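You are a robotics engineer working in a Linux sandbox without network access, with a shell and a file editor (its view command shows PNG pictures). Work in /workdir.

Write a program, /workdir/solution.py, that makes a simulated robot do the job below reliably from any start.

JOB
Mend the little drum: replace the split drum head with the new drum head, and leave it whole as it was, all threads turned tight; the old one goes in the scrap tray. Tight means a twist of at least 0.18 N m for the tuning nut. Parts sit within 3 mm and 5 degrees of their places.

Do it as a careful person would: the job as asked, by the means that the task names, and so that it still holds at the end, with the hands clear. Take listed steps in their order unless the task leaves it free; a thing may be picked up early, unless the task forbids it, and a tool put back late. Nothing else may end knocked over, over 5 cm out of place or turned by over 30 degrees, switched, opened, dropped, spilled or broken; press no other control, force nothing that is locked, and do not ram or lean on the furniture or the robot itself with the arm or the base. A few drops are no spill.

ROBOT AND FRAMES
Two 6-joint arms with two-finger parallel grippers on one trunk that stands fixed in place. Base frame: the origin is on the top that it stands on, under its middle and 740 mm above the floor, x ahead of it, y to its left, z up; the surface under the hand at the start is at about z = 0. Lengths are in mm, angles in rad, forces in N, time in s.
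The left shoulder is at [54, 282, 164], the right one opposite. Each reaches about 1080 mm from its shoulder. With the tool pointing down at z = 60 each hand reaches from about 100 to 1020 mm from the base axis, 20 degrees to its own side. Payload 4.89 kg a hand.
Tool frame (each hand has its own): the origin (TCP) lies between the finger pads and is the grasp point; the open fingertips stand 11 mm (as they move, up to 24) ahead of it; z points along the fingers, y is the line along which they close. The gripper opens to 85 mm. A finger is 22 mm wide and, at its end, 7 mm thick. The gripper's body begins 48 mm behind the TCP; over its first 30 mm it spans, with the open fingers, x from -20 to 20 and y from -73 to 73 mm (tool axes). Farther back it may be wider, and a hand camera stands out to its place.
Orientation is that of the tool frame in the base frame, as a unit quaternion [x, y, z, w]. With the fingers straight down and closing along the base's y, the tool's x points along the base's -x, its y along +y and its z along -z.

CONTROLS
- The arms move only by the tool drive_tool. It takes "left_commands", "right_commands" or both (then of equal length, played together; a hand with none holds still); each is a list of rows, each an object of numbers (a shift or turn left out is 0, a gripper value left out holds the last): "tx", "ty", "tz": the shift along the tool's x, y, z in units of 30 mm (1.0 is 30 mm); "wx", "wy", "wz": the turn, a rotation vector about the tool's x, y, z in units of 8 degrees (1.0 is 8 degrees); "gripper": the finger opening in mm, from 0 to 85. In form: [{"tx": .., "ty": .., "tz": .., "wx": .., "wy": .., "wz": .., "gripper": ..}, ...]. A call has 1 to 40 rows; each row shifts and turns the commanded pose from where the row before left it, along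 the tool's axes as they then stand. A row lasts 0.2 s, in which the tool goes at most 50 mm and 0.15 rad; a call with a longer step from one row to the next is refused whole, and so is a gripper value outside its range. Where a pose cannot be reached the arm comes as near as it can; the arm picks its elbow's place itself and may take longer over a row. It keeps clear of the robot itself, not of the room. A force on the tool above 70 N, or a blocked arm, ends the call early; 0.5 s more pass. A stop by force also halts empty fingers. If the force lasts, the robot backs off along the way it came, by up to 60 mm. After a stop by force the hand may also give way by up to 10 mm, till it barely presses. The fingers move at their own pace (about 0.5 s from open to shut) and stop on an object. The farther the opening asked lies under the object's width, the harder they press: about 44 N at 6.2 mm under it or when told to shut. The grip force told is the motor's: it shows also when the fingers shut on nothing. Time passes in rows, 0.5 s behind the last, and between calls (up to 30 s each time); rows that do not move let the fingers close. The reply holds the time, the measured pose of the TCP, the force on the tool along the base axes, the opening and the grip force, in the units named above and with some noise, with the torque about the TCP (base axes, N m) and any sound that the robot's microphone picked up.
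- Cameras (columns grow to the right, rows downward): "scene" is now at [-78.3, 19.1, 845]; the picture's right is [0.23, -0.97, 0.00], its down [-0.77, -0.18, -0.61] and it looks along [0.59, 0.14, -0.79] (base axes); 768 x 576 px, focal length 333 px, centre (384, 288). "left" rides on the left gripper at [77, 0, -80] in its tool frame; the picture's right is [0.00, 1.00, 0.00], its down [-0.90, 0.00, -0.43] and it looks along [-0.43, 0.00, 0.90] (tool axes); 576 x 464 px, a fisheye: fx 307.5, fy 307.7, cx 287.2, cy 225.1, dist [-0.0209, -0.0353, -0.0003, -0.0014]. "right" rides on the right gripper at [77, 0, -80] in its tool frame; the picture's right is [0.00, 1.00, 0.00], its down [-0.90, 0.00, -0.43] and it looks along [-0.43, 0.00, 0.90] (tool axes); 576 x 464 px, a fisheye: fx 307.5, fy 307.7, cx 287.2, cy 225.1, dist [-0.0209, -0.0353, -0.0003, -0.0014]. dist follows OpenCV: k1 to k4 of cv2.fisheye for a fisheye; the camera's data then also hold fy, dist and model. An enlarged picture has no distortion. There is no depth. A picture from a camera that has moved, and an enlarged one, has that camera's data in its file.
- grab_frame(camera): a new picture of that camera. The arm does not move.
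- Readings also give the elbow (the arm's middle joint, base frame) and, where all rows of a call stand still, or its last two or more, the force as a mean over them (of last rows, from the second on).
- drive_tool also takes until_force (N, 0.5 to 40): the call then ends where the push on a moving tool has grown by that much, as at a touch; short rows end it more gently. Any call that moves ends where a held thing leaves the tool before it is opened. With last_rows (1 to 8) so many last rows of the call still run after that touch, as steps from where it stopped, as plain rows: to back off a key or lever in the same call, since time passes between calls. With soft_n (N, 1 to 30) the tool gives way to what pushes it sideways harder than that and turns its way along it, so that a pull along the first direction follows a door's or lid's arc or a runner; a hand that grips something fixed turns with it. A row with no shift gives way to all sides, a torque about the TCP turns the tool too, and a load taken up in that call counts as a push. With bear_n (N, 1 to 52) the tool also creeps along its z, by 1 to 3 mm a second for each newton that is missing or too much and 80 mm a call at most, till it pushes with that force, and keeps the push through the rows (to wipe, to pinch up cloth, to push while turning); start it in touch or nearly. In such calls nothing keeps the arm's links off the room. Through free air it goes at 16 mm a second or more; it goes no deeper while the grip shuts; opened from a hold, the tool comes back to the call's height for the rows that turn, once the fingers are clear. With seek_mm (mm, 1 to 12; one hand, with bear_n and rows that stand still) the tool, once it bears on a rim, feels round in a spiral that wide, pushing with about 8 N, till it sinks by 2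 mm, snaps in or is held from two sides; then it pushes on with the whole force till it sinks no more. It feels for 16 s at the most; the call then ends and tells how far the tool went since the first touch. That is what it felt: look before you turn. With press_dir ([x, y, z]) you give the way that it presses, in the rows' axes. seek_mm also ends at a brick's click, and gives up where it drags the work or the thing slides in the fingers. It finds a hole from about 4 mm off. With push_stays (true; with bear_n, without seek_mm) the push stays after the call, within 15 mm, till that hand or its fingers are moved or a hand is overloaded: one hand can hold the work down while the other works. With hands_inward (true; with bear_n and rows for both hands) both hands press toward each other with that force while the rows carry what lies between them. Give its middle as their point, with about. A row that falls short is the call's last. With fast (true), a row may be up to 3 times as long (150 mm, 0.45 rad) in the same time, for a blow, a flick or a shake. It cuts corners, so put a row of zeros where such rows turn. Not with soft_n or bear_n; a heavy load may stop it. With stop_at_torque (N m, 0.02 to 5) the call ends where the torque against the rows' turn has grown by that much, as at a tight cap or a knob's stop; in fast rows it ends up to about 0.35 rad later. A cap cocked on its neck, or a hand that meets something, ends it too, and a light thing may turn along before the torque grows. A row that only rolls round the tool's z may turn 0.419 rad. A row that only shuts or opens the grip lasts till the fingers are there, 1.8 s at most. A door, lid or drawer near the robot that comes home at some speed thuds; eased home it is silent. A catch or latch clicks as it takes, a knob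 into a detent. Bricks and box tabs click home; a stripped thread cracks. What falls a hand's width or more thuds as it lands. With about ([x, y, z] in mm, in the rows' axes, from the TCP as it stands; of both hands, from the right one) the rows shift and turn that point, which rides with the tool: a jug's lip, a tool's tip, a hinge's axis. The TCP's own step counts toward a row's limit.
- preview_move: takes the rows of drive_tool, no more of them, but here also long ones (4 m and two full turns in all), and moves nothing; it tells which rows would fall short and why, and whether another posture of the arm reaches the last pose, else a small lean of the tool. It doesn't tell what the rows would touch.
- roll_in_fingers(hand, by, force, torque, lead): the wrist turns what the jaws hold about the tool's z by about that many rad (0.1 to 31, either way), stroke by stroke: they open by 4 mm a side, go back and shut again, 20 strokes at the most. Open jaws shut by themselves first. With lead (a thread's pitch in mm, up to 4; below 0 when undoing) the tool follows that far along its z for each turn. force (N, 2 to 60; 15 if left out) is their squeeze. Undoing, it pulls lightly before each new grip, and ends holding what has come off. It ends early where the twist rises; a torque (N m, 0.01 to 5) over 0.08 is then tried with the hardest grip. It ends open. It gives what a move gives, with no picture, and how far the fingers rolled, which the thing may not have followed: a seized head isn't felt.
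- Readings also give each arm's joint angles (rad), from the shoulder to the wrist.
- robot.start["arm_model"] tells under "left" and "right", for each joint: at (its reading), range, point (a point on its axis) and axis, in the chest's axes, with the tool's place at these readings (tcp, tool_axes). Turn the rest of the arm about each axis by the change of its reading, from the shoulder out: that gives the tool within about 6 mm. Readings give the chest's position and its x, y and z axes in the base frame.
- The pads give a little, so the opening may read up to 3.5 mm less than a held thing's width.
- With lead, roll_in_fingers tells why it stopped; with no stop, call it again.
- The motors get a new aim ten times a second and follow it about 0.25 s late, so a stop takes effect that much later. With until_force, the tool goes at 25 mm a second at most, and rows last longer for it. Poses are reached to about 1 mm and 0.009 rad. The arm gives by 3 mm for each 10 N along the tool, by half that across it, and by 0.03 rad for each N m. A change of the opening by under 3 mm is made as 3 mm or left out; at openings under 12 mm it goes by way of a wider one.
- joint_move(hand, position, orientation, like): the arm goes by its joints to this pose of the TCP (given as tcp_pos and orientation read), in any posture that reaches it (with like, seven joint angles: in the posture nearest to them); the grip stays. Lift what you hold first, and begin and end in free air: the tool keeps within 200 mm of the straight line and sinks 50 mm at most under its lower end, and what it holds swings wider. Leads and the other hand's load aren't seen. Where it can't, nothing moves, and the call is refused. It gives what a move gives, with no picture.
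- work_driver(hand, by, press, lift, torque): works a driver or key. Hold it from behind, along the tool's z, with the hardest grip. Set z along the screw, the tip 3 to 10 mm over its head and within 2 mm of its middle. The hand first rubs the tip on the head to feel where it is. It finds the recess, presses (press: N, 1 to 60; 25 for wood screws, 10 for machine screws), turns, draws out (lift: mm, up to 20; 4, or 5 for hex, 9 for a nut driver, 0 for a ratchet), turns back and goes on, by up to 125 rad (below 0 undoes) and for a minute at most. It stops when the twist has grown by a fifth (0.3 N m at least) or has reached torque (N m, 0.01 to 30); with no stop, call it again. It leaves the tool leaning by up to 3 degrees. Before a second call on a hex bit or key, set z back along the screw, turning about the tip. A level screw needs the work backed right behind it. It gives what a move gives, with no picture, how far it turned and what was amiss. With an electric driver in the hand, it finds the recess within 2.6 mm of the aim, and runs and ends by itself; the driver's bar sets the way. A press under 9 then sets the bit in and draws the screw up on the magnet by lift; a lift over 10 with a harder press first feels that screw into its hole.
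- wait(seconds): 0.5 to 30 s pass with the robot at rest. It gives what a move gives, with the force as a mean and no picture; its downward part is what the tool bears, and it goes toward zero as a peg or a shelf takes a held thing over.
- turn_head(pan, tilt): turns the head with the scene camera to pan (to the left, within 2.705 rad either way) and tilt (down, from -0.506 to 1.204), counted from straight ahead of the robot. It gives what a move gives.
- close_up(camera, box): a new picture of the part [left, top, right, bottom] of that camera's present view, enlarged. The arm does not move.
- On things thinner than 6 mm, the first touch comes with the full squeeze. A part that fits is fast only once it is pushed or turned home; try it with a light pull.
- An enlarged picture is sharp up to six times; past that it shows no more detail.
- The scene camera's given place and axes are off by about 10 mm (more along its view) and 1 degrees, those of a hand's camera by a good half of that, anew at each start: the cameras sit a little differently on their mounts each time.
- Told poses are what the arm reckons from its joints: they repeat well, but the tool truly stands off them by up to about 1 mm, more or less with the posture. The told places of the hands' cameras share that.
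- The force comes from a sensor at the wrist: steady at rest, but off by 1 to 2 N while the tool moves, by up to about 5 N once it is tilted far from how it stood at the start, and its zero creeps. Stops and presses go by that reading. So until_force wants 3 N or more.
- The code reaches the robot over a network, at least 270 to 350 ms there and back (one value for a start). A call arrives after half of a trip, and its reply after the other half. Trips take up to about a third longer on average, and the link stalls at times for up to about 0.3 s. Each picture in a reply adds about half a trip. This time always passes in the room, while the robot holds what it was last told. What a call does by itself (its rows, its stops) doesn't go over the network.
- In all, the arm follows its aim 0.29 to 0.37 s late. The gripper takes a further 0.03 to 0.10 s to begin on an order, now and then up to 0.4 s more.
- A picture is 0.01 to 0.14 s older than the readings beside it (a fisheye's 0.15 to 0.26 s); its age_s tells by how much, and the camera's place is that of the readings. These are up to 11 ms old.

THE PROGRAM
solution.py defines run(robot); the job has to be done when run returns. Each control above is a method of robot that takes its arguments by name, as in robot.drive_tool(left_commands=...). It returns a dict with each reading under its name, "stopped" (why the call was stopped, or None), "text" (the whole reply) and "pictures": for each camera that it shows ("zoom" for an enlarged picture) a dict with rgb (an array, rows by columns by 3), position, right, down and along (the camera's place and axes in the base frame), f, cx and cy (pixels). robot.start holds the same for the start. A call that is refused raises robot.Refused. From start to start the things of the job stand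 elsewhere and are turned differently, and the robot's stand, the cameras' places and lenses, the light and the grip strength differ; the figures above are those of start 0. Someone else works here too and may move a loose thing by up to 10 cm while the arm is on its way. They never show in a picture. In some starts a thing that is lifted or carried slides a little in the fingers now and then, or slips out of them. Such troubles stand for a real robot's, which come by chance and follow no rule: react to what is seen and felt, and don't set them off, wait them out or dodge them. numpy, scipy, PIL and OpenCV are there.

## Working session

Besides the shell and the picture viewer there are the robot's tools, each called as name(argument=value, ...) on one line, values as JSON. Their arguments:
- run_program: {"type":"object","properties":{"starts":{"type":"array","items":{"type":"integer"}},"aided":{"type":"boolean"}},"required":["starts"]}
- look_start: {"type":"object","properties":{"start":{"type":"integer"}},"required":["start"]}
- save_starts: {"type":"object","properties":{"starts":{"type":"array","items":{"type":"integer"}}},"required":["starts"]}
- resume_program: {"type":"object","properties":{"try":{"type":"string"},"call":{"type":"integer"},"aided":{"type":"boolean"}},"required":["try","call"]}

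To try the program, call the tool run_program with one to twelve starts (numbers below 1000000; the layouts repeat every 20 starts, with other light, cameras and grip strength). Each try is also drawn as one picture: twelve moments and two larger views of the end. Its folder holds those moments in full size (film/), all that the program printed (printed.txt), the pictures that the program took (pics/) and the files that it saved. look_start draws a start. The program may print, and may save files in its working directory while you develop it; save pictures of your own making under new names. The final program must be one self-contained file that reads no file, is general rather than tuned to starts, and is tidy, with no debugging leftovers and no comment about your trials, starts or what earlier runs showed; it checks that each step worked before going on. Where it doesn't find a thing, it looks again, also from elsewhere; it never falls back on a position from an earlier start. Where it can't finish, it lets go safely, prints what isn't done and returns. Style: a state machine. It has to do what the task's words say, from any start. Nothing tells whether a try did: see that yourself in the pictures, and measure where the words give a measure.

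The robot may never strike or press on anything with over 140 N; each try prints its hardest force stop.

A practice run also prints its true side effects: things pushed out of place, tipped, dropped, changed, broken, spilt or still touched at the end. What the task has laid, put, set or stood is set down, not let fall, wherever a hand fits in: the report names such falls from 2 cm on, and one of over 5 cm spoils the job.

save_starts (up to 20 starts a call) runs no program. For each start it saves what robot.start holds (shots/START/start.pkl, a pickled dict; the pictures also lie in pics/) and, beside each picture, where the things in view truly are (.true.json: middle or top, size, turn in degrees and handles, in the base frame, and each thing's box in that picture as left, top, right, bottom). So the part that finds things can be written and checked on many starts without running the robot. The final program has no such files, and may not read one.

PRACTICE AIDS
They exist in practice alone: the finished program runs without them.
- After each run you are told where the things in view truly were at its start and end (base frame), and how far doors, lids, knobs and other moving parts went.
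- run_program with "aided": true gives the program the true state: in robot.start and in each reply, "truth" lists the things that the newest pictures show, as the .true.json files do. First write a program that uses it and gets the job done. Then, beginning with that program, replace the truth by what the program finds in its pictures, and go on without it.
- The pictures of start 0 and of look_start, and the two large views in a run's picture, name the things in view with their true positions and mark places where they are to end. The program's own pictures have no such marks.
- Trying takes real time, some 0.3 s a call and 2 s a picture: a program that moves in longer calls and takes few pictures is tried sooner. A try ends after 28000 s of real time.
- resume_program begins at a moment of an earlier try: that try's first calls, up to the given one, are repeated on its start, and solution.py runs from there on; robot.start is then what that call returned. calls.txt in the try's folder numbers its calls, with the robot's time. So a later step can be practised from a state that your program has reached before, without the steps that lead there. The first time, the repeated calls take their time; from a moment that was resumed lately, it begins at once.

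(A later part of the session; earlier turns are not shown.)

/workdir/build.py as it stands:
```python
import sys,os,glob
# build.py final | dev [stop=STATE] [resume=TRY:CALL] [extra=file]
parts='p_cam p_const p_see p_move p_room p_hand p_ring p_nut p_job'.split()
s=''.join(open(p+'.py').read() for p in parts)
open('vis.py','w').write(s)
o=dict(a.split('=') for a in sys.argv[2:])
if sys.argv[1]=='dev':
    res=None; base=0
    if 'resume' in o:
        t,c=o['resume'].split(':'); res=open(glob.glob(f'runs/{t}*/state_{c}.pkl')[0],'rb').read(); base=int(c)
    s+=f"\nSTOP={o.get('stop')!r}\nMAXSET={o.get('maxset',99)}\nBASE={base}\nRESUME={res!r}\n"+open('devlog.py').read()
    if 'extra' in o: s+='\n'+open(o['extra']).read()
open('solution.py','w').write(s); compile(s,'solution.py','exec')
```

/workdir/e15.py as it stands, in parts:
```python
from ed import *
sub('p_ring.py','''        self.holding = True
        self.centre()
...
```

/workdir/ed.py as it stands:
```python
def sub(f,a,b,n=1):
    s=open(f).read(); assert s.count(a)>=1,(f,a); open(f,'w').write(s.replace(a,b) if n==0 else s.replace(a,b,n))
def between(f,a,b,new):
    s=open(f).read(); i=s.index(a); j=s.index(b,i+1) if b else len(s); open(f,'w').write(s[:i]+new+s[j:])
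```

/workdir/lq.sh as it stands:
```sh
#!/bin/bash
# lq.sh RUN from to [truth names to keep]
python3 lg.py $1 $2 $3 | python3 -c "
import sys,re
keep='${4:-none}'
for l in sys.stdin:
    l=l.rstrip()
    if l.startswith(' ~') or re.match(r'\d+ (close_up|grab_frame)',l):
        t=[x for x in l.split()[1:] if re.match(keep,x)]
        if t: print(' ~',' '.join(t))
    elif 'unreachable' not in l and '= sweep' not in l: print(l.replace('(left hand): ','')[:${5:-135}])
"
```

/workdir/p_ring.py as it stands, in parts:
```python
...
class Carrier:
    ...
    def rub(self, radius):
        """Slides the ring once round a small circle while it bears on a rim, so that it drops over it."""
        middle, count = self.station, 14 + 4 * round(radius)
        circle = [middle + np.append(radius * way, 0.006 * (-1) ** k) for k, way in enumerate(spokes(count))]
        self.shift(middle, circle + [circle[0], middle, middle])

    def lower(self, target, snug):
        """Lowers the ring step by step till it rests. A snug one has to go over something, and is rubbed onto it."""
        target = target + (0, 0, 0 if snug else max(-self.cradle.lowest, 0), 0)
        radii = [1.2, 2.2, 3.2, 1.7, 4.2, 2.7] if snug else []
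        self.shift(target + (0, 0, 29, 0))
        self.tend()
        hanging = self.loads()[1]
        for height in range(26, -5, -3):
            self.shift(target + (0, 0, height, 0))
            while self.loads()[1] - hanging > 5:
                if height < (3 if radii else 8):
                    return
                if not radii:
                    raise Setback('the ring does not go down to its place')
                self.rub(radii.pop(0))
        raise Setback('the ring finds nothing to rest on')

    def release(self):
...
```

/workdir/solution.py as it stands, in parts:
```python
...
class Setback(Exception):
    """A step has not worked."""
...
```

```bash
cd /workdir && ./lq.sh 039_start105 316 400 'drum.?hoo' 200 | cut -c1-170; python3 build.py dev stop=nuts_on maxset=2 resume=038_start108:298
```

```text
317 hover>travel l 387.5 92.9 299.0 0.00 F 0.9 -0.4 0.1 M 0.04 0.12 0.00 w 85.2
 = locate [([351.49, 92.7 , 95.51]), (0.57), '']
319 rest>settle c 410.0 -114.9 359.8 dz0.3 d890.3 sq -0 0 side -0 0 up -0.2 -0.5 Mo 0.03 Ms 0.03 -0.02
 = plan [0.0, [([ 352.95, -459.71, 150. , 1.58]), ([ 352.95, -459.71, 0. , 1.58])], [([ 352.95, -459.71, 150. , 1.58]), ([400. , 60. , 150. , 1.1]), ([351.49, 92.7 , 150.
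322 carry>take c 350.0 -458.5 59.9 dz-2.8 d209.5 sq -0 0 side 0 0 up -0.2 0.0 Mo 0.07 Ms 0.03 0.04
323 take>settle c 353.4 -459.9 60.6 dz0.2 d208.8 sq -0 0 side 0 0 up -0.3 -0.2 Mo 0.03 Ms -0.01 0.01
324 carry>take c 352.9 -459.8 26.2 dz-0.2 d208.4 sq -0 0 side -0 0 up 0.1 0.3 Mo 0.04 Ms 0.07 -0.02
 ~ drumhoo[358,-448,10]y-30t0
325 centre>close c 353.6 -459.9 27.4 dz-0.9 d193.1 sq 8 8 side -0 0 up 0.9 -1.6 Mo 0.09 Ms 0.03 -0.05
326 centre>close c 353.6 -459.9 27.6 dz-0.9 d192.8 sq 11 12 side 0 1 up 1.4 -0.4 Mo 0.06 Ms 0.08 -0.12
 = skew -0.92
327 take>centre c 352.9 -459.6 27.0 dz0.0 d199.2 sq -0 0 side -1 0 up 0.3 0.0 Mo -0.02 Ms 0.04 -0.01
328 centre>settle c 351.5 -459.8 26.1 dz-0.7 d198.4 sq -0 0 side 0 1 up 0.1 -0.2 Mo 0.09 Ms 0.00 0.00
329 centre>settle c 351.6 -459.8 26.9 dz0.8 d198.4 sq -0 0 side 0 1 up 0.0 -0.3 Mo 0.10 Ms 0.05 0.01
330 centre>close c 352.0 -459.8 26.7 dz-0.4 d192.8 sq 5 6 side 1 0 up 1.1 -2.0 Mo 0.14 Ms 0.04 -0.08
 ~ drumhoo[359,-448,10]y-30t0
331 centre>close c 352.5 -460.1 26.9 dz-0.9 d192.6 sq 9 11 side 1 -0 up 1.7 -2.3 Mo 0.12 Ms 0.09 -0.13
 = skew -0.4
 ~ drumhoo[358,-448,13]y-30t1
332 take>shift c 352.2 -459.9 30.1 dz-2.5 d192.7 sq 10 10 side -0 1 up -0.8 -2.6 Mo 0.04 Ms 0.12 -0.24
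 ~ drumhoo[358,-448,21]y-30t1
333 take>shift c 352.4 -459.7 37.4 dz-2.2 d193.0 sq 10 10 side 0 1 up -1.2 -3.0 Mo 0.11 Ms 0.04 -0.18
 ~ drumhoo[358,-448,31]y-30t1
334 take>shift c 352.1 -459.8 47.5 dz-3.1 d192.6 sq 10 11 side 1 0 up -1.0 -2.3 Mo 0.10 Ms 0.10 -0.18
 = skew -0.41
 ~ drumhoo[359,-448,159]y-30t0
335 convey>shift c 353.0 -459.8 175.9 dz-1.4 d192.9 sq 11 11 side 0 -0 up -1.2 -2.2 Mo -0.01 Ms 0.03 -0.19
 ~ drumhoo[359,-448,160]y-30t1
336 tend>shift c 353.4 -459.7 176.8 dz-1.9 d192.4 sq 11 11 side 0 -0 up -1.4 -2.7 Mo 0.03 Ms 0.02 -0.20
 ~ drumhoo[373,-319,160]y-37t0
337 convey>shift c 365.6 -329.9 176.7 dz-1.2 d192.7 sq 10 11 side 1 -1 up -1.1 -2.1 Mo 0.02 Ms 0.15 -0.07
338 tend>shift c 365.6 -329.7 176.8 dz-1.0 d192.7 sq 10 12 side 1 -0 up -1.4 -2.1 Mo 0.02 Ms 0.20 -0.05
 ~ drumhoo[386,-190,159]y-44t1
339 convey>shift c 377.7 -199.6 176.1 dz-1.4 d192.7 sq 13 14 side 1 -1 up -1.4 -1.7 Mo 0.03 Ms 0.15 -0.17
 ~ drumhoo[386,-190,160]y-44t0
340 tend>shift c 377.5 -199.8 176.6 dz-0.7 d192.7 sq 13 13 side 0 0 up -1.7 -1.9 Mo 0.06 Ms 0.18 -0.10
 ~ drumhoo[399,-61,160]y-51t0
341 convey>shift c 389.2 -69.9 176.9 dz-0.5 d192.9 sq 13 13 side -1 1 up -1.7 -1.2 Mo 0.04 Ms 0.22 -0.13
342 tend>shift c 389.2 -69.8 177.2 dz0.2 d192.9 sq 13 13 side -0 1 up -1.2 -1.4 Mo 0.06 Ms 0.23 -0.10
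 ~ drumhoo[412,67,160]y-58t0
343 convey>shift c 401.0 59.8 176.7 dz0.3 d192.6 sq 12 13 side -1 2 up -1.6 -1.1 Mo 0.04 Ms 0.26 -0.09
 ~ drumhoo[412,67,161]y-58t0
344 tend>shift c 400.9 60.0 177.4 dz-0.6 d192.9 sq 12 13 side -1 1 up -1.4 -1.6 Mo 0.06 Ms 0.21 -0.12
 ~ drumhoo[363,100,160]y-58t0
345 convey>shift c 352.4 92.5 176.8 dz-1.6 d192.8 sq 14 13 side -1 1 up -0.8 -1.9 Mo 0.07 Ms 0.14 -0.23
346 tend>shift c 352.4 92.8 177.1 dz-1.3 d192.8 sq 13 13 side -1 1 up -1.0 -1.8 Mo 0.10 Ms 0.14 -0.21
 ~ drumhoo[363,100,136]y-58t0
347 lower>shift c 352.3 92.5 152.5 dz0.0 d192.6 sq 13 13 side -0 2 up -0.9 -1.3 Mo 0.18 Ms 0.20 -0.17
 ~ drumhoo[364,100,135]y-58t0
348 tend>shift c 352.7 92.9 151.8 dz-1.0 d192.5 sq 13 13 side 0 1 up -0.8 -1.4 Mo 0.17 Ms 0.14 -0.22
 ~ drumhoo[363,100,132]y-58t0
349 lower>shift c 352.2 92.9 148.6 dz-0.9 d192.7 sq 13 13 side -1 1 up -0.7 -1.5 Mo 0.09 Ms 0.12 -0.18
 ~ drumhoo[364,101,129]y-58t0
350 lower>shift c 352.6 93.2 145.8 dz-0.3 d192.5 sq 14 14 side -1 1 up -1.3 -0.9 Mo 0.04 Ms 0.12 -0.12
 ~ drumhoo[363,101,126]y-58t0
351 lower>shift c 352.2 93.2 142.8 dz-0.5 d192.5 sq 12 13 side -1 1 up 0.2 -1.2 Mo 0.08 Ms 0.20 -0.13
 ~ drumhoo[363,100,125]y-58t0
352 lower>shift c 352.4 92.9 141.9 dz-0.9 d192.6 sq 12 17 side -2 -1 up 5.0 4.5 Mo 0.19 Ms 0.06 -0.11
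 ~ drumhoo[363,101,124]y-57t1
353 rub>shift c 352.7 93.1 139.4 dz-0.9 d192.6 sq 13 15 side 0 1 up -1.8 -1.3 Mo -0.02 Ms 0.24 -0.17
 ~ drumhoo[363,101,122]y-57t1
354 lower>shift c 352.6 93.1 136.9 dz-1.8 d192.3 sq 12 13 side -0 1 up -1.5 -1.5 Mo 0.04 Ms 0.22 -0.17
 ~ drumhoo[363,101,118]y-58t1
355 lower>shift c 352.6 93.0 133.6 dz-1.4 d192.5 sq 12 12 side -0 1 up -1.6 -1.1 Mo 0.06 Ms 0.17 -0.14
 ~ drumhoo[363,101,116]y-58t1
356 lower>shift c 352.6 92.8 131.1 dz-1.1 d192.6 sq 12 12 side -1 1 up -2.0 -0.8 Mo 0.09 Ms 0.16 -0.11
 ~ drumhoo[363,101,112]y-58t1
357 lower>shift c 352.7 92.8 127.7 dz-1.8 d192.8 sq 13 14 side -1 2 up -2.2 -1.0 Mo 0.11 Ms 0.16 -0.18
 ~ drumhoo[363,101,109]y-58t1
358 lower>shift c 352.6 93.0 124.9 dz-1.2 d192.9 sq 12 12 side -0 1 up -2.0 -1.0 Mo 0.04 Ms 0.19 -0.16
 ~ drumhoo[363,101,106]y-58t0
359 lower>shift c 352.6 92.9 122.2 dz-1.6 d192.6 sq 13 12 side -0 2 up -1.1 -0.2 Mo 0.25 Ms 0.14 -0.18
360 lower>shift c 352.6 92.9 121.4 dz-2.0 d192.6 sq 13 14 side -2 1 up 5.4 6.0 Mo 0.30 Ms 0.09 -0.14
361 carry>release c 352.6 93.2 121.6 dz-2.3 d198.3 sq 0 -0 side 0 0 up -0.3 -0.2 Mo 0.07 Ms -0.05 -0.06
362 carry>release c 351.8 92.9 148.8 dz0.5 d200.3 sq 1 -0 side -0 0 up 0.0 -0.5 Mo 0.04 Ms -0.11 -0.00
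363 carry>release c 351.0 92.5 176.4 dz-0.2 d209.2 sq 0 -0 side 0 1 up -0.5 -0.7 Mo 0.14 Ms -0.02 -0.04
364 rest>settle c 350.8 92.9 300.5 dz-0.6 d209.8 sq 0 0 side 0 0 up -0.3 -0.5 Mo 0.09 Ms -0.01 0.03
365 rest>settle r 420.2 -560.2 358.5 0.00 F 0.3 -0.2 -0.9 M 0.02 0.04 0.00 w 40.0
##### seat_hoop 365
367 hover>travel l 388.5 92.3 319.4 -0.01 F 0.3 0.4 -0.6 M -0.07 0.04 0.00 w 84.9
 = locate [([352.11, 93.45, 115.89]), 0.0, '']
 = see_hoop_on_drum [(-0.11), {0: ([439.95, 150.98, 127. ]), 1: ([258.36, 140.73, 127. ]), 2: ([357.9 , -11.39, 127. ])}, {}]
##### nuts_on 368
```

resume_program(try="038_start108", call=298, aided=true)

```text
start 108: the program ran to its end; ended at 841 s after 204 calls; force stops 0; side effects: none; picture: runs/040_start108/film.png
truly, at the start (base frame, mm): drum shell middle [210.0, 116.0, 58.0], turned -69.0 degrees; new drum head middle [304.0, 391.0, 37.0], turned 180.0 degrees; drum hoop middle [211.0, 117.0, 106.0], turned -69.0 degrees; tuning nut middle [296.0, 150.0, 113.0], turned -69.0 degrees; tuning nut middle [116.0, 177.0, 113.0], turned -69.0 degrees; tuning nut middle [182.0, 8.0, 113.0], turned -69.0 degrees; split drum head middle [198.0, 112.0, 95.0], turned -69.0 degrees; scrap top [350.0, -180.0, 4.0], turned -90.0 degrees; drum leaflet middle [619.0, 117.0, 133.0], turned -78.0 degrees; stock box middle [710.0, 500.0, 28.0], turned -89.0 degrees; scrap tray middle [350.0, -180.0, 15.0], turned -90.0 degrees
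truly, at the end (base frame, mm): drum shell middle [208.0, 116.0, 58.0], turned -66.0 degrees; new drum head middle [197.0, 111.0, 95.0], turned -153.0 degrees; drum hoop middle [209.0, 116.0, 106.0], turned -66.0 degrees; tuning nut middle [520.0, 459.0, 14.0], turned 68.0 degrees; tuning nut middle [400.0, 59.0, 14.0], turned 112.0 degrees; tuning nut middle [401.0, 600.0, 14.0], turned 112.0 degrees; split drum head middle [352.0, -182.0, 11.0], turned -45.0 degrees; scrap top [351.0, -181.0, 4.0], turned -90.0 degrees; round block middle [304.0, 391.0, 21.0], turned 180.0 degrees; single sleeve middle [638.0, -402.0, 10.0], turned -89.0 degrees; scrap tray middle [351.0, -181.0, 15.0], turned -90.0 degrees; drum leaflet middle [619.0, 117.0, 133.0], turned -78.0 degrees; single sleeve middle [643.0, -397.0, 6.0], turned -89.0 degrees; single sleeve middle [643.0, -404.0, 2.0], turned -93.0 degrees
Setback while putting the hoop back: the ring finds nothing to rest on.
```

```bash
cd /workdir; ./lq.sh 040_start108 332 510 'drum.?hoo' 200 | grep -v 'convey>\|tend>' | cut -c1-150
```

```text
333 hover>travel l 317.0 -361.8 220.7 -1.09 F 0.2 0.3 0.7 M -0.03 0.03 -0.02 w 85.2
 = locate [([ 367.61, -458.73, 20.91]), (0.01), '']
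336 hover>travel l 230.6 110.9 297.7 0.00 F 0.1 0.3 0.2 M -0.01 -0.03 -0.02 w 85.2
 = locate [([195.75, 110.81, 95.83]), (0.45), '']
338 rest>settle c 409.8 -114.9 360.4 dz1.5 d889.6 sq -0 0 side 1 1 up 0.7 -0.5 Mo 0.20 Ms 0.04 0.00
 = plan [0.0, [([ 367.61, -458.73, 150. , 1.58]), ([ 367.61, -458.73, 0. , 1.58])], [([ 367.61, -458.73, 150. , 1.58]), ([400. , 60. , 150. , 2.02]), 
341 carry>take c 366.9 -458.2 59.7 dz-3.1 d208.1 sq -1 0 side 0 0 up 0.5 -1.2 Mo 0.04 Ms 0.10 0.00
342 take>settle c 367.5 -458.6 60.4 dz0.8 d208.8 sq -0 -0 side 1 1 up 0.5 -1.1 Mo 0.14 Ms 0.06 -0.04
343 carry>take c 367.6 -458.5 26.8 dz0.0 d209.0 sq 0 -0 side 0 1 up 0.5 -0.7 Mo 0.10 Ms -0.03 -0.04
 ~ drumhoo[378,-459,10]y-90t0
344 centre>close c 368.0 -459.2 26.7 dz-1.0 d193.4 sq 11 10 side 1 1 up 2.1 -1.7 Mo 0.16 Ms 0.07 -0.10
 = skew -1.03
345 take>centre c 367.8 -458.8 26.9 dz0.5 d198.8 sq -0 -0 side 0 1 up 0.0 -0.8 Mo 0.16 Ms 0.05 0.00
346 centre>settle c 366.2 -459.2 26.4 dz-0.7 d198.5 sq -0 0 side 1 1 up 0.6 -0.9 Mo 0.20 Ms 0.08 0.06
347 centre>settle c 365.9 -458.2 26.4 dz-0.5 d198.7 sq -0 1 side 1 1 up 0.6 -1.0 Mo 0.17 Ms 0.07 0.08
348 centre>close c 366.1 -459.0 26.7 dz-0.2 d193.5 sq 8 6 side -1 1 up 1.9 -1.9 Mo 0.04 Ms -0.01 -0.15
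349 centre>close c 366.2 -459.0 26.7 dz-0.2 d193.3 sq 12 12 side -0 -0 up 3.2 -1.3 Mo 0.12 Ms 0.05 -0.22
 = skew 0.04
 ~ drumhoo[378,-459,12]y-90t1
350 take>shift c 365.9 -459.0 29.2 dz-1.8 d193.5 sq 14 13 side -1 2 up -1.0 -3.3 Mo 0.06 Ms 0.10 -0.32
 ~ drumhoo[378,-459,21]y-90t1
351 take>shift c 366.1 -459.0 37.8 dz-2.3 d193.3 sq 14 13 side -1 2 up -0.6 -3.8 Mo 0.14 Ms 0.04 -0.25
 ~ drumhoo[378,-459,31]y-90t0
352 take>shift c 365.8 -459.2 48.0 dz-1.6 d193.4 sq 13 13 side -1 2 up -0.9 -3.7 Mo 0.13 Ms 0.13 -0.29
 = skew 0.06
 ~ drumhoo[380,-459,159]y-90t0
 ~ drumhoo[380,-458,160]y-90t0
 ~ drumhoo[388,-328,159]y-84t0
 ~ drumhoo[388,-327,160]y-84t0
 ~ drumhoo[396,-196,160]y-78t0
 ~ drumhoo[396,-197,160]y-78t0
 ~ drumhoo[404,-66,160]y-72t0
 ~ drumhoo[404,-65,160]y-72t0
 ~ drumhoo[411,65,160]y-65t0
 ~ drumhoo[412,65,160]y-65t0
 ~ drumhoo[309,91,160]y-66t0
 ~ drumhoo[309,91,159]y-65t0
 ~ drumhoo[207,116,160]y-66t0
 ~ drumhoo[206,116,159]y-65t0
 ~ drumhoo[207,116,135]y-65t0
367 lower>shift c 195.8 111.0 151.9 dz-0.2 d192.1 sq 11 11 side -1 2 up -0.9 -2.2 Mo 0.13 Ms 0.13 -0.12
 ~ drumhoo[207,116,131]y-65t0
369 lower>shift c 195.6 110.8 148.5 dz-0.2 d192.5 sq 11 11 side -1 2 up -0.6 -2.5 Mo 0.06 Ms 0.21 -0.14
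 ~ drumhoo[207,116,128]y-65t0
370 lower>shift c 195.8 110.8 145.4 dz0.1 d192.5 sq 11 11 side -1 1 up -1.2 -2.4 Mo 0.01 Ms 0.07 -0.11
 ~ drumhoo[206,116,126]y-65t0
371 lower>shift c 195.3 111.1 142.4 dz-0.7 d192.6 sq 10 9 side -1 2 up -0.4 -2.9 Mo 0.06 Ms 0.04 -0.07
 ~ drumhoo[206,116,123]y-65t0
372 lower>shift c 195.4 111.1 139.6 dz0.0 d192.4 sq 11 11 side -2 2 up -0.3 -2.7 Mo 0.03 Ms 0.17 -0.09
 ~ drumhoo[206,116,119]y-65t0
373 lower>shift c 195.2 111.2 136.5 dz0.0 d192.3 sq 11 10 side -1 2 up -0.6 -2.3 Mo 0.11 Ms 0.17 -0.14
 ~ drumhoo[206,116,116]y-65t1
374 lower>shift c 195.2 111.0 132.9 dz-0.5 d192.3 sq 10 10 side -1 2 up -0.9 -2.3 Mo 0.10 Ms 0.17 -0.17
 ~ drumhoo[207,116,114]y-65t1
375 lower>shift c 195.5 111.0 130.7 dz-0.6 d192.4 sq 11 11 side -1 3 up -0.6 -2.5 Mo 0.17 Ms 0.15 -0.15
 ~ drumhoo[206,116,111]y-65t1
376 lower>shift c 195.3 110.8 127.9 dz-0.4 d192.4 sq 11 11 side -1 2 up -0.4 -2.9 Mo 0.04 Ms 0.10 -0.09
 ~ drumhoo[207,116,107]y-65t1
377 lower>shift c 195.6 110.9 124.2 dz-0.4 d192.5 sq 12 11 side -1 2 up -0.8 -2.9 Mo 0.05 Ms 0.00 -0.15
 ~ drumhoo[208,116,110]y-65t2
378 lower>shift c 195.6 110.7 122.1 dz0.2 d192.7 sq 13 12 side -1 2 up 0.6 -2.7 Mo 0.29 Ms -0.02 -0.10
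 ~ drumhoo[207,116,107]y-65t0
379 lower>shift c 195.4 110.7 119.2 dz0.7 d192.8 sq 10 10 side -0 2 up 2.6 -3.5 Mo 0.21 Ms 0.04 -0.15
!!!!! setback the ring finds nothing to rest on
 ~ drumhoo[208,116,164]y-65t1
 ~ drumhoo[310,91,164]y-65t1
 ~ drumhoo[412,66,164]y-65t1
 ~ drumhoo[412,65,165]y-65t1
 ~ drumhoo[404,-65,164]y-71t1
 ~ drumhoo[396,-196,163]y-77t4
 ~ drumhoo[397,-197,164]y-78t4
 ~ drumhoo[389,-327,163]y-84t5
 ~ drumhoo[389,-328,164]y-84t5
 ~ drumhoo[381,-459,164]y-90t5
 ~ drumhoo[381,-459,163]y-90t5
 ~ drumhoo[379,-458,43]y-90t5
394 lower>shift c 365.9 -458.2 55.4 dz-2.5 d193.7 sq 12 12 side -1 1 up -0.3 -2.8 Mo 0.04 Ms 0.09 -0.26
 ~ drumhoo[379,-459,43]y-90t5
 ~ drumhoo[379,-459,39]y-90t5
396 lower>shift c 366.1 -459.1 52.5 dz0.1 d193.2 sq 14 14 side -1 2 up -0.2 -3.5 Mo 0.10 Ms 0.07 -0.23
 ~ drumhoo[379,-459,37]y-90t5
397 lower>shift c 366.1 -459.2 49.7 dz0.2 d193.3 sq 13 13 side -1 1 up -0.3 -3.1 Mo -0.03 Ms 0.05 -0.31
 ~ drumhoo[379,-459,34]y-90t5
398 lower>shift c 366.1 -459.0 47.1 dz0.7 d193.2 sq 12 11 side -0 1 up -0.3 -3.0 Mo 0.08 Ms 0.09 -0.33
 ~ drumhoo[379,-459,31]y-90t5
399 lower>shift c 365.9 -458.9 44.2 dz0.1 d193.4 sq 13 12 side -1 1 up -0.1 -3.5 Mo 0.07 Ms -0.00 -0.21
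 ~ drumhoo[379,-459,28]y-90t5
400 lower>shift c 366.1 -459.1 40.9 dz0.8 d193.0 sq 13 12 side -1 2 up -0.1 -3.4 Mo 0.07 Ms 0.06 -0.22
 ~ drumhoo[379,-459,25]y-90t5
401 lower>shift c 365.7 -459.1 37.9 dz0.5 d193.2 sq 13 12 side -1 1 up 0.0 -3.0 Mo 0.04 Ms 0.07 -0.27
 ~ drumhoo[379,-459,22]y-90t5
402 lower>shift c 366.1 -458.7 34.9 dz0.0 d193.4 sq 13 13 side -1 2 up -0.1 -3.3 Mo 0.15 Ms 0.01 -0.22
 ~ drumhoo[379,-459,19]y-90t5
403 lower>shift c 365.9 -459.1 31.6 dz0.6 d193.4 sq 13 12 side -0 1 up 0.5 -2.8 Mo 0.22 Ms 0.04 -0.25
 ~ drumhoo[379,-459,16]y-90t3
404 lower>shift c 366.4 -458.8 28.9 dz0.0 d193.5 sq 14 12 side -0 1 up 0.8 -3.1 Mo 0.26 Ms 0.00 -0.26
 ~ drumhoo[379,-459,13]y-90t2
405 lower>shift c 366.2 -458.8 26.1 dz0.5 d193.2 sq 12 12 side -0 2 up 2.1 -2.5 Mo 0.25 Ms 0.02 -0.26
 ~ drumhoo[379,-459,11]y-90t0
406 lower>shift c 366.4 -459.3 23.6 dz1.1 d193.4 sq 14 13 side 0 2 up 3.7 -0.8 Mo 0.21 Ms 0.02 -0.13
 ~ drumhoo[378,-458,10]y-90t0
407 put_back>release c 366.1 -458.8 25.8 dz2.6 d202.7 sq 0 -0 side 1 2 up 0.2 -1.3 Mo 0.30 Ms -0.02 -0.03
408 put_back>release c 365.9 -458.5 51.9 dz-0.6 d200.8 sq 0 0 side 1 0 up 0.1 -1.7 Mo 0.12 Ms 0.00 0.02
409 put_back>release c 366.7 -459.4 176.9 dz0.6 d209.1 sq 0 -0 side 0 1 up 0.2 -1.7 Mo 0.14 Ms -0.04 0.00
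410 leave>grip l 365.4 -354.8 177.0 -1.57 F 0.5 0.4 0.2 M -0.02 0.05 -0.03 w 45.9
411 let_go>leave l 365.3 -354.8 222.0 -1.57 F -0.3 0.5 0.2 M -0.05 -0.05 -0.02 w 45.9
412 rest>settle c 366.6 -459.5 299.9 dz0.2 d209.4 sq 0 -0 side 0 1 up 0.4 -1.5 Mo 0.12 Ms 0.01 -0.02
413 rest>settle c 408.4 -114.8 359.9 dz0.4 d891.2 sq 0 0 side 0 0 up -0.4 -1.4 Mo 0.04 Ms 0.01 0.05
##### hoop_on 413
447 hover>travel l 318.7 -361.2 218.7 -1.09 F 0.3 0.3 0.2 M 0.01 0.03 -0.02 w 85.2
 = locate [([ 368.28, -457.09, 20.76]), (0.02), '']
450 hover>travel l 232.0 110.4 299.4 0.00 F 1.3 0.0 0.7 M 0.04 0.15 -0.02 w 85.2
 = locate [([197.06, 110.71, 96.19]), (0.45), '']
452 rest>settle c 409.6 -114.4 360.4 dz-0.7 d890.3 sq -0 -1 side 0 -0 up 1.0 -0.8 Mo -0.03 Ms 0.05 -0.08
 = plan [0.0, [([ 368.28, -457.09, 150. , 1.59]), ([ 368.28, -457.09, 0. , 1.59])], [([ 368.28, -457.09, 150. , 1.59]), ([400. , 60. , 150. , 2.02]), 
455 carry>take c 369.7 -457.5 60.5 dz-0.9 d209.4 sq 0 0 side 0 0 up 0.1 -0.7 Mo 0.05 Ms -0.02 0.02
456 take>settle c 368.4 -457.2 60.5 dz0.1 d210.1 sq 0 0 side 0 0 up 0.4 -0.5 Mo 0.03 Ms 0.02 0.02
457 carry>take c 368.1 -457.3 26.6 dz0.4 d208.0 sq 0 -0 side 0 0 up 0.1 -0.1 Mo 0.02 Ms 0.03 -0.05
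 ~ drumhoo[379,-457,10]y-90t0
458 centre>close c 368.5 -456.9 26.6 dz-0.4 d193.7 sq 11 10 side -1 1 up 2.6 -3.1 Mo 0.04 Ms 0.09 -0.12
 = skew -1.02
459 take>centre c 369.1 -456.6 26.5 dz-0.3 d198.3 sq 0 0 side 1 0 up 0.1 -0.7 Mo 0.11 Ms -0.05 0.02
460 centre>settle c 366.1 -457.6 26.4 dz-0.2 d198.3 sq 1 0 side 0 1 up 0.6 -1.1 Mo 0.16 Ms -0.05 0.01
461 centre>settle c 366.8 -456.8 26.4 dz-0.1 d199.6 sq 0 -0 side 1 1 up 0.3 -1.2 Mo 0.22 Ms 0.00 -0.02
462 centre>close c 367.1 -457.5 26.6 dz-0.3 d193.4 sq 8 7 side 1 1 up 1.9 -2.3 Mo 0.12 Ms 0.10 -0.13
463 centre>close c 367.4 -457.7 26.9 dz-0.8 d193.2 sq 15 13 side -1 2 up 3.4 -2.3 Mo 0.15 Ms 0.11 -0.17
 = skew -0.44
 ~ drumhoo[379,-457,13]y-90t1
464 take>shift c 367.1 -457.4 29.7 dz-2.0 d193.1 sq 12 12 side 0 0 up -0.9 -2.9 Mo 0.07 Ms 0.11 -0.22
 ~ drumhoo[379,-458,21]y-90t1
465 take>shift c 366.9 -457.5 37.6 dz-1.7 d193.2 sq 14 13 side -0 0 up -0.5 -2.8 Mo -0.06 Ms 0.04 -0.22
 ~ drumhoo[379,-457,31]y-90t1
466 take>shift c 367.1 -457.5 48.0 dz-2.6 d193.5 sq 14 14 side 0 1 up -0.7 -2.9 Mo 0.08 Ms 0.10 -0.21
 = skew -0.51
 ~ drumhoo[381,-457,159]y-90t0
 ~ drumhoo[381,-457,160]y-90t0
 ~ drumhoo[389,-326,159]y-84t1
 ~ drumhoo[389,-327,160]y-84t1
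 ~ drumhoo[396,-196,159]y-78t1
 ~ drumhoo[397,-196,160]y-78t1
 ~ drumhoo[404,-66,159]y-72t1
 ~ drumhoo[404,-66,160]y-72t1
 ~ drumhoo[411,65,159]y-65t2
 ~ drumhoo[412,65,159]y-66t2
 ~ drumhoo[311,90,160]y-66t2
 ~ drumhoo[310,90,159]y-65t2
 ~ drumhoo[208,115,160]y-66t2
 ~ drumhoo[209,116,160]y-66t2
 ~ drumhoo[208,116,135]y-66t2
481 lower>shift c 197.4 110.9 152.2 dz-0.3 d192.3 sq 11 11 side -1 1 up -1.5 -2.0 Mo -0.05 Ms 0.14 -0.16
 ~ drumhoo[208,116,134]y-66t2
 ~ drumhoo[209,116,132]y-66t2
483 lower>shift c 197.9 110.6 149.0 dz-1.0 d192.7 sq 8 8 side -1 1 up -1.2 -2.0 Mo -0.02 Ms 0.13 -0.13
 ~ drumhoo[209,116,129]y-66t2
484 lower>shift c 197.8 110.7 146.1 dz-1.0 d192.3 sq 9 8 side -0 1 up -0.1 -1.5 Mo -0.01 Ms 0.08 -0.14
 ~ drumhoo[209,116,126]y-66t0
485 lower>shift c 197.6 110.6 143.1 dz-1.1 d192.7 sq 8 7 side -1 1 up -0.6 -1.7 Mo -0.09 Ms 0.04 -0.17
486 lower>shift c 197.5 110.7 142.0 dz-0.8 d192.6 sq 10 7 side -0 1 up 5.0 2.2 Mo 0.11 Ms 0.10 -0.18
 ~ drumhoo[209,116,124]y-66t0
487 rub>shift c 198.1 110.5 139.8 dz-1.3 d192.8 sq 8 7 side -1 1 up -0.5 -1.9 Mo 0.06 Ms 0.16 -0.12
 ~ drumhoo[209,116,121]y-66t1
488 lower>shift c 198.1 110.5 137.1 dz-0.7 d192.5 sq 8 8 side -1 2 up -1.1 -2.0 Mo 0.06 Ms 0.15 0.01
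 ~ drumhoo[209,116,118]y-66t0
489 lower>shift c 197.7 110.9 133.9 dz-1.3 d192.4 sq 9 9 side -1 1 up -0.9 -1.2 Mo -0.06 Ms 0.12 -0.04
 ~ drumhoo[208,116,115]y-66t0
490 lower>shift c 197.4 110.6 131.1 dz-1.9 d192.2 sq 8 8 side -1 2 up -1.5 -2.0 Mo 0.00 Ms 0.10 -0.11
 ~ drumhoo[209,116,112]y-66t0
491 lower>shift c 197.6 110.5 128.4 dz-1.4 d192.5 sq 8 7 side -1 1 up -1.4 -1.6 Mo 0.05 Ms 0.08 -0.17
 ~ drumhoo[208,115,109]y-66t1
492 lower>shift c 197.5 110.4 125.0 dz-0.8 d192.7 sq 8 7 side -0 1 up -1.6 -1.5 Mo 0.08 Ms 0.13 -0.17
 ~ drumhoo[209,116,106]y-66t0
493 lower>shift c 197.6 110.6 122.6 dz-1.4 d192.6 sq 9 8 side -1 2 up -1.0 -1.4 Mo 0.01 Ms 0.14 -0.00
494 lower>shift c 197.8 110.5 121.4 dz-0.4 d192.3 sq 11 8 side -0 1 up 5.7 3.5 Mo 0.11 Ms 0.12 0.06
495 carry>release c 197.6 111.0 121.8 dz-0.4 d205.6 sq 0 -0 side -0 0 up 0.5 -0.7 Mo -0.07 Ms 0.02 -0.02
496 carry>release c 197.1 110.3 148.9 dz0.1 d201.6 sq 0 -1 side 0 0 up -0.3 -1.1 Mo 0.08 Ms -0.00 -0.07
497 carry>release c 196.6 110.8 176.2 dz-0.5 d209.1 sq 0 -0 side 1 -0 up 0.0 -1.2 Mo 0.04 Ms -0.03 0.01
498 rest>settle c 197.2 110.8 300.0 dz-0.3 d208.6 sq 0 -0 side -0 -0 up 0.2 -1.2 Mo -0.10 Ms 0.01 -0.01
499 rest>settle r 420.9 -559.8 358.4 0.00 F -0.1 0.4 -1.2 M -0.06 0.00 0.03 w 40.0
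##### seat_hoop 499
501 hover>travel l 234.4 110.7 318.9 0.01 F 0.4 0.3 0.5 M -0.02 0.04 -0.02 w 85.2
 = locate [([197.1 , 109.71, 115.93]), 0.0, '']
 = see_hoop_on_drum [(-0.07), {0: ([291.95, 154.76, 127. ]), 1: ([110.52, 169.12, 127. ]), 2: ([188.52, 5.06, 127. ])}, {}]
##### nuts_on 502
```

```bash
cd /workdir && cat > e16.py <<'E'
from ed import *
sub('p_ring.py','''                self.rub(radii.pop(0))
        raise Setback('the ring finds nothing to rest on')
''','''                self.rub(radii.pop(0))
''')
E
python3 e16.py && python3 build.py final && awk 'length>120' solution.py; python3 -m pyflakes solution.py 2>&1 | head; sed -n '/^class Carrier/,/def release/p' solution.py; md5sum solution.py; mkdir -p bak3 && cp p_*.py solution.py bak3/
```

```text
python3.13: No module named pyflakes
class Carrier:
    """Lifts a ring with both hands and sets it down elsewhere."""

    def __init__(self, arms, room):
        self.arms, self.room = arms, room
        self.cradle = self.station = None
        self.gap, self.holding = 0.0, False
        self.unloaded, self.untwisted, self.offsets = {}, {}, {}
        self.trail, self.balked = [], []

    def plan(self, ring, pairs, handled, least=0.0):
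        """The most upright cradle that both arms can bring from their rests to a source and on to its target.

        `handled` names what the fingers may touch at either. Gives the cradle with the stations to come by and those
        to go by; the source ends the first, the target the second."""
        pairs = list(pairs)
        for lean in LEANS:
            cradle, comings = Cradle(ring, lean), {}
            for source, target in pairs if cradle.overlap > 3.5 else ():
                if (min(map(cradle.clearance, [self.room] * 2, (source, target), handled)) < least
                        or any(lean == tried and np.linalg.norm((source - station) * (1, 1, 1, 100)) < 12
                               for tried, station in self.balked)):
                    continue
                if tuple(source) not in comings:
                    coming = next((way for way in detours(source) if self.arms.reaches(cradle.ways(way))), None)
                    exits = list(cradle.exits(self.room, source, handled[0]))[:2] if coming else []
                    comings[tuple(source)] = coming, exits
                coming, exits = comings[tuple(source)]
                for going in (out + on for out in exits for on in detours(target)):
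                    if (cradle.passes_shoulders(going) and cradle.passes_things(self.room, going[:-1], handled[0])
                            and self.arms.reaches(cradle.ways(coming, going))):
                        return cradle, coming, going
        self.balked = []
        raise Setback(f'the hands find no way to carry the {ring.name}')

    def balk(self, reason, kind=Setback):
        """The setback for a way that the arms could not follow; it is not planned again."""
        self.balked.append((self.cradle.lean, self.trail[0]))
        return kind(reason)

    def loads(self):
        """The weaker hand's push on the ring, and the upward force that the ring gives back."""
        out = heading(self.station[3])
        forces = {hand: self.arms.force(hand) - self.unloaded[hand] for hand in HANDS}
        return min(forces['left'] @ out, -forces['right'] @ out), sum(forces.values())[2]

    def skew(self):
        """Where the ring bears: 0 on all four fingers alike, 1 or -1 on those of one side alone, where it can swing."""
        side = np.cross(heading(self.station[3]), UP)
        twists = {hand: 1000 * (self.arms.moment(hand)[2] - self.untwisted[hand]) for hand in HANDS}
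        tcp_aside = (self.cradle.poses(self.station, 0)['left'] - pose(self.station))[:3] @ side
        return (tcp_aside + (twists['left'] - twists['right']) / 2 / self.loads()[0]) / self.cradle.spread

    def shift(self, station, by=None):
        ways = [self.cradle.poses(step, self.gap) for step in by or steps_along([self.station, station])]
        stopped = self.arms.follow(ways, afresh=False)
        self.station = station
        if stopped:
            short = sum(self.arms.aims[hand] - self.arms.pose(hand) for hand in HANDS)[:3] / 2
            self.station = station - np.append(short, 0)
            raise self.balk('the hands were stopped: ' + stopped)
        if self.loads()[0] < 2.0:
            raise self.balk('the hands feel nothing between them', Slip)

    def tend(self):
        """Keeps up the squeeze, and puts the hands back to how they stood to the ring when they took it."""
        nominal = self.cradle.poses(self.station, 0)
        for hand in HANDS:
            self.arms.aims[hand][:3] += (self.arms.pose(hand) - nominal[hand])[:3] - self.offsets[hand]
        self.gap -= np.clip((SQUEEZE - self.loads()[0]) / 5.0, -1.0, 1.5)
        self.shift(self.station)

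    def convey(self, stations):
        """Carries the ring by these stations, in legs short enough for the hands to stay in step."""
        for station in stations:
            first = self.station
            count = math.ceil(np.linalg.norm((station - first)[:3]) / 160)
            for k in range(1, count + 1):
                self.shift(first + (station - first) * k / count)
                self.tend()
            self.trail.append(station)

    def close(self):
        """Brings the hands together till they squeeze the ring."""
        self.gap = -2.0
        self.arms.follow([self.cradle.poses(self.station, self.gap)], step=2.5)
        while self.loads()[0] < SQUEEZE - 3:
            self.gap -= 1.5
            if self.gap < -8:
                raise Setback('the hands found no ring between them')
            self.arms.follow([self.cradle.poses(self.station, self.gap)], afresh=False)

    def centre(self):
        """Closes on the ring, and again a little to one side for as long as the fingers bear unevenly."""
        for _ in range(8):
            self.close()
            skew = self.skew()
            if abs(skew) < 0.6:
                return
            self.arms.follow([self.cradle.poses(self.station, 3)], step=2.5, afresh=False)
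            self.station = self.station + np.append(np.cross(heading(self.station[3]), UP) * 1.5 * skew, 0)
            self.arms.settle(self.cradle.poses(self.station, 3))
        raise self.balk('the ring does not lie evenly between the fingers')

    def take(self, cradle, coming):
        source = coming[-1]
        self.cradle, self.station, self.trail = cradle, source, [source]
        over = cradle.poses(source + (0, 0, 34, 0), 8)
        if self.arms.follow([cradle.poses(station, 8) for station in coming[:-1]] + [over], grip=cradle.opening):
            raise self.balk('the hands were stopped on their way')
        if self.arms.settle(over, 1.0) > 4:
            raise self.balk('the hands do not get to the ring')
        if self.arms.follow([cradle.poses(source, 8)], step=5, until_force=6):
            raise Setback('the hands met something beside the ring')
        self.arms.settle(cradle.poses(source, 8), 0.8)
        self.unloaded = {hand: self.arms.force(hand) for hand in HANDS}
        self.untwisted = {hand: self.arms.moment(hand)[2] for hand in HANDS}
        self.centre()
        source = self.trail[0] = self.station
        self.holding = True
        nominal = cradle.poses(source, 0)
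        self.offsets = {hand: (self.arms.pose(hand) - nominal[hand])[:3] for hand in HANDS}
        off_middle = heading(source[3]) * (sum(self.offsets.values()) @ heading(source[3])) / 2
        self.offsets = {hand: offset - off_middle for hand, offset in self.offsets.items()}
        for height in (4, 12, LIFT_OFF):
            self.shift(source + (0, 0, height, 0))
            if self.loads()[1] < -12:
                raise Setback('the ring does not come free')
        if abs(self.skew()) > 0.95:
            raise Setback('the ring swings between the fingers')

    def rub(self, radius):
        """Slides the ring once round a small circle while it bears on a rim, so that it drops over it."""
        middle, count = self.station, 14 + 4 * round(radius)
        circle = [middle + np.append(radius * way, 0.006 * (-1) ** k) for k, way in enumerate(spokes(count))]
        self.shift(middle, circle + [circle[0], middle, middle])

    def lower(self, target, snug):
        """Lowers the ring step by step till it rests. A snug one has to go over something, and is rubbed onto it."""
        target = target + (0, 0, 0 if snug else max(-self.cradle.lowest, 0), 0)
        radii = [1.2, 2.2, 3.2, 1.7, 4.2, 2.7] if snug else []
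        self.shift(target + (0, 0, 29, 0))
        self.tend()
        hanging = self.loads()[1]
        for height in range(26, -5, -3):
            self.shift(target + (0, 0, height, 0))
            while self.loads()[1] - hanging > 5:
                if height < (3 if radii else 8):
                    return
                if not radii:
                    raise Setback('the ring does not go down to its place')
                self.rub(radii.pop(0))

    def release(self):
b00c2195fff0ca548646e42348dbb336  solution.py
```

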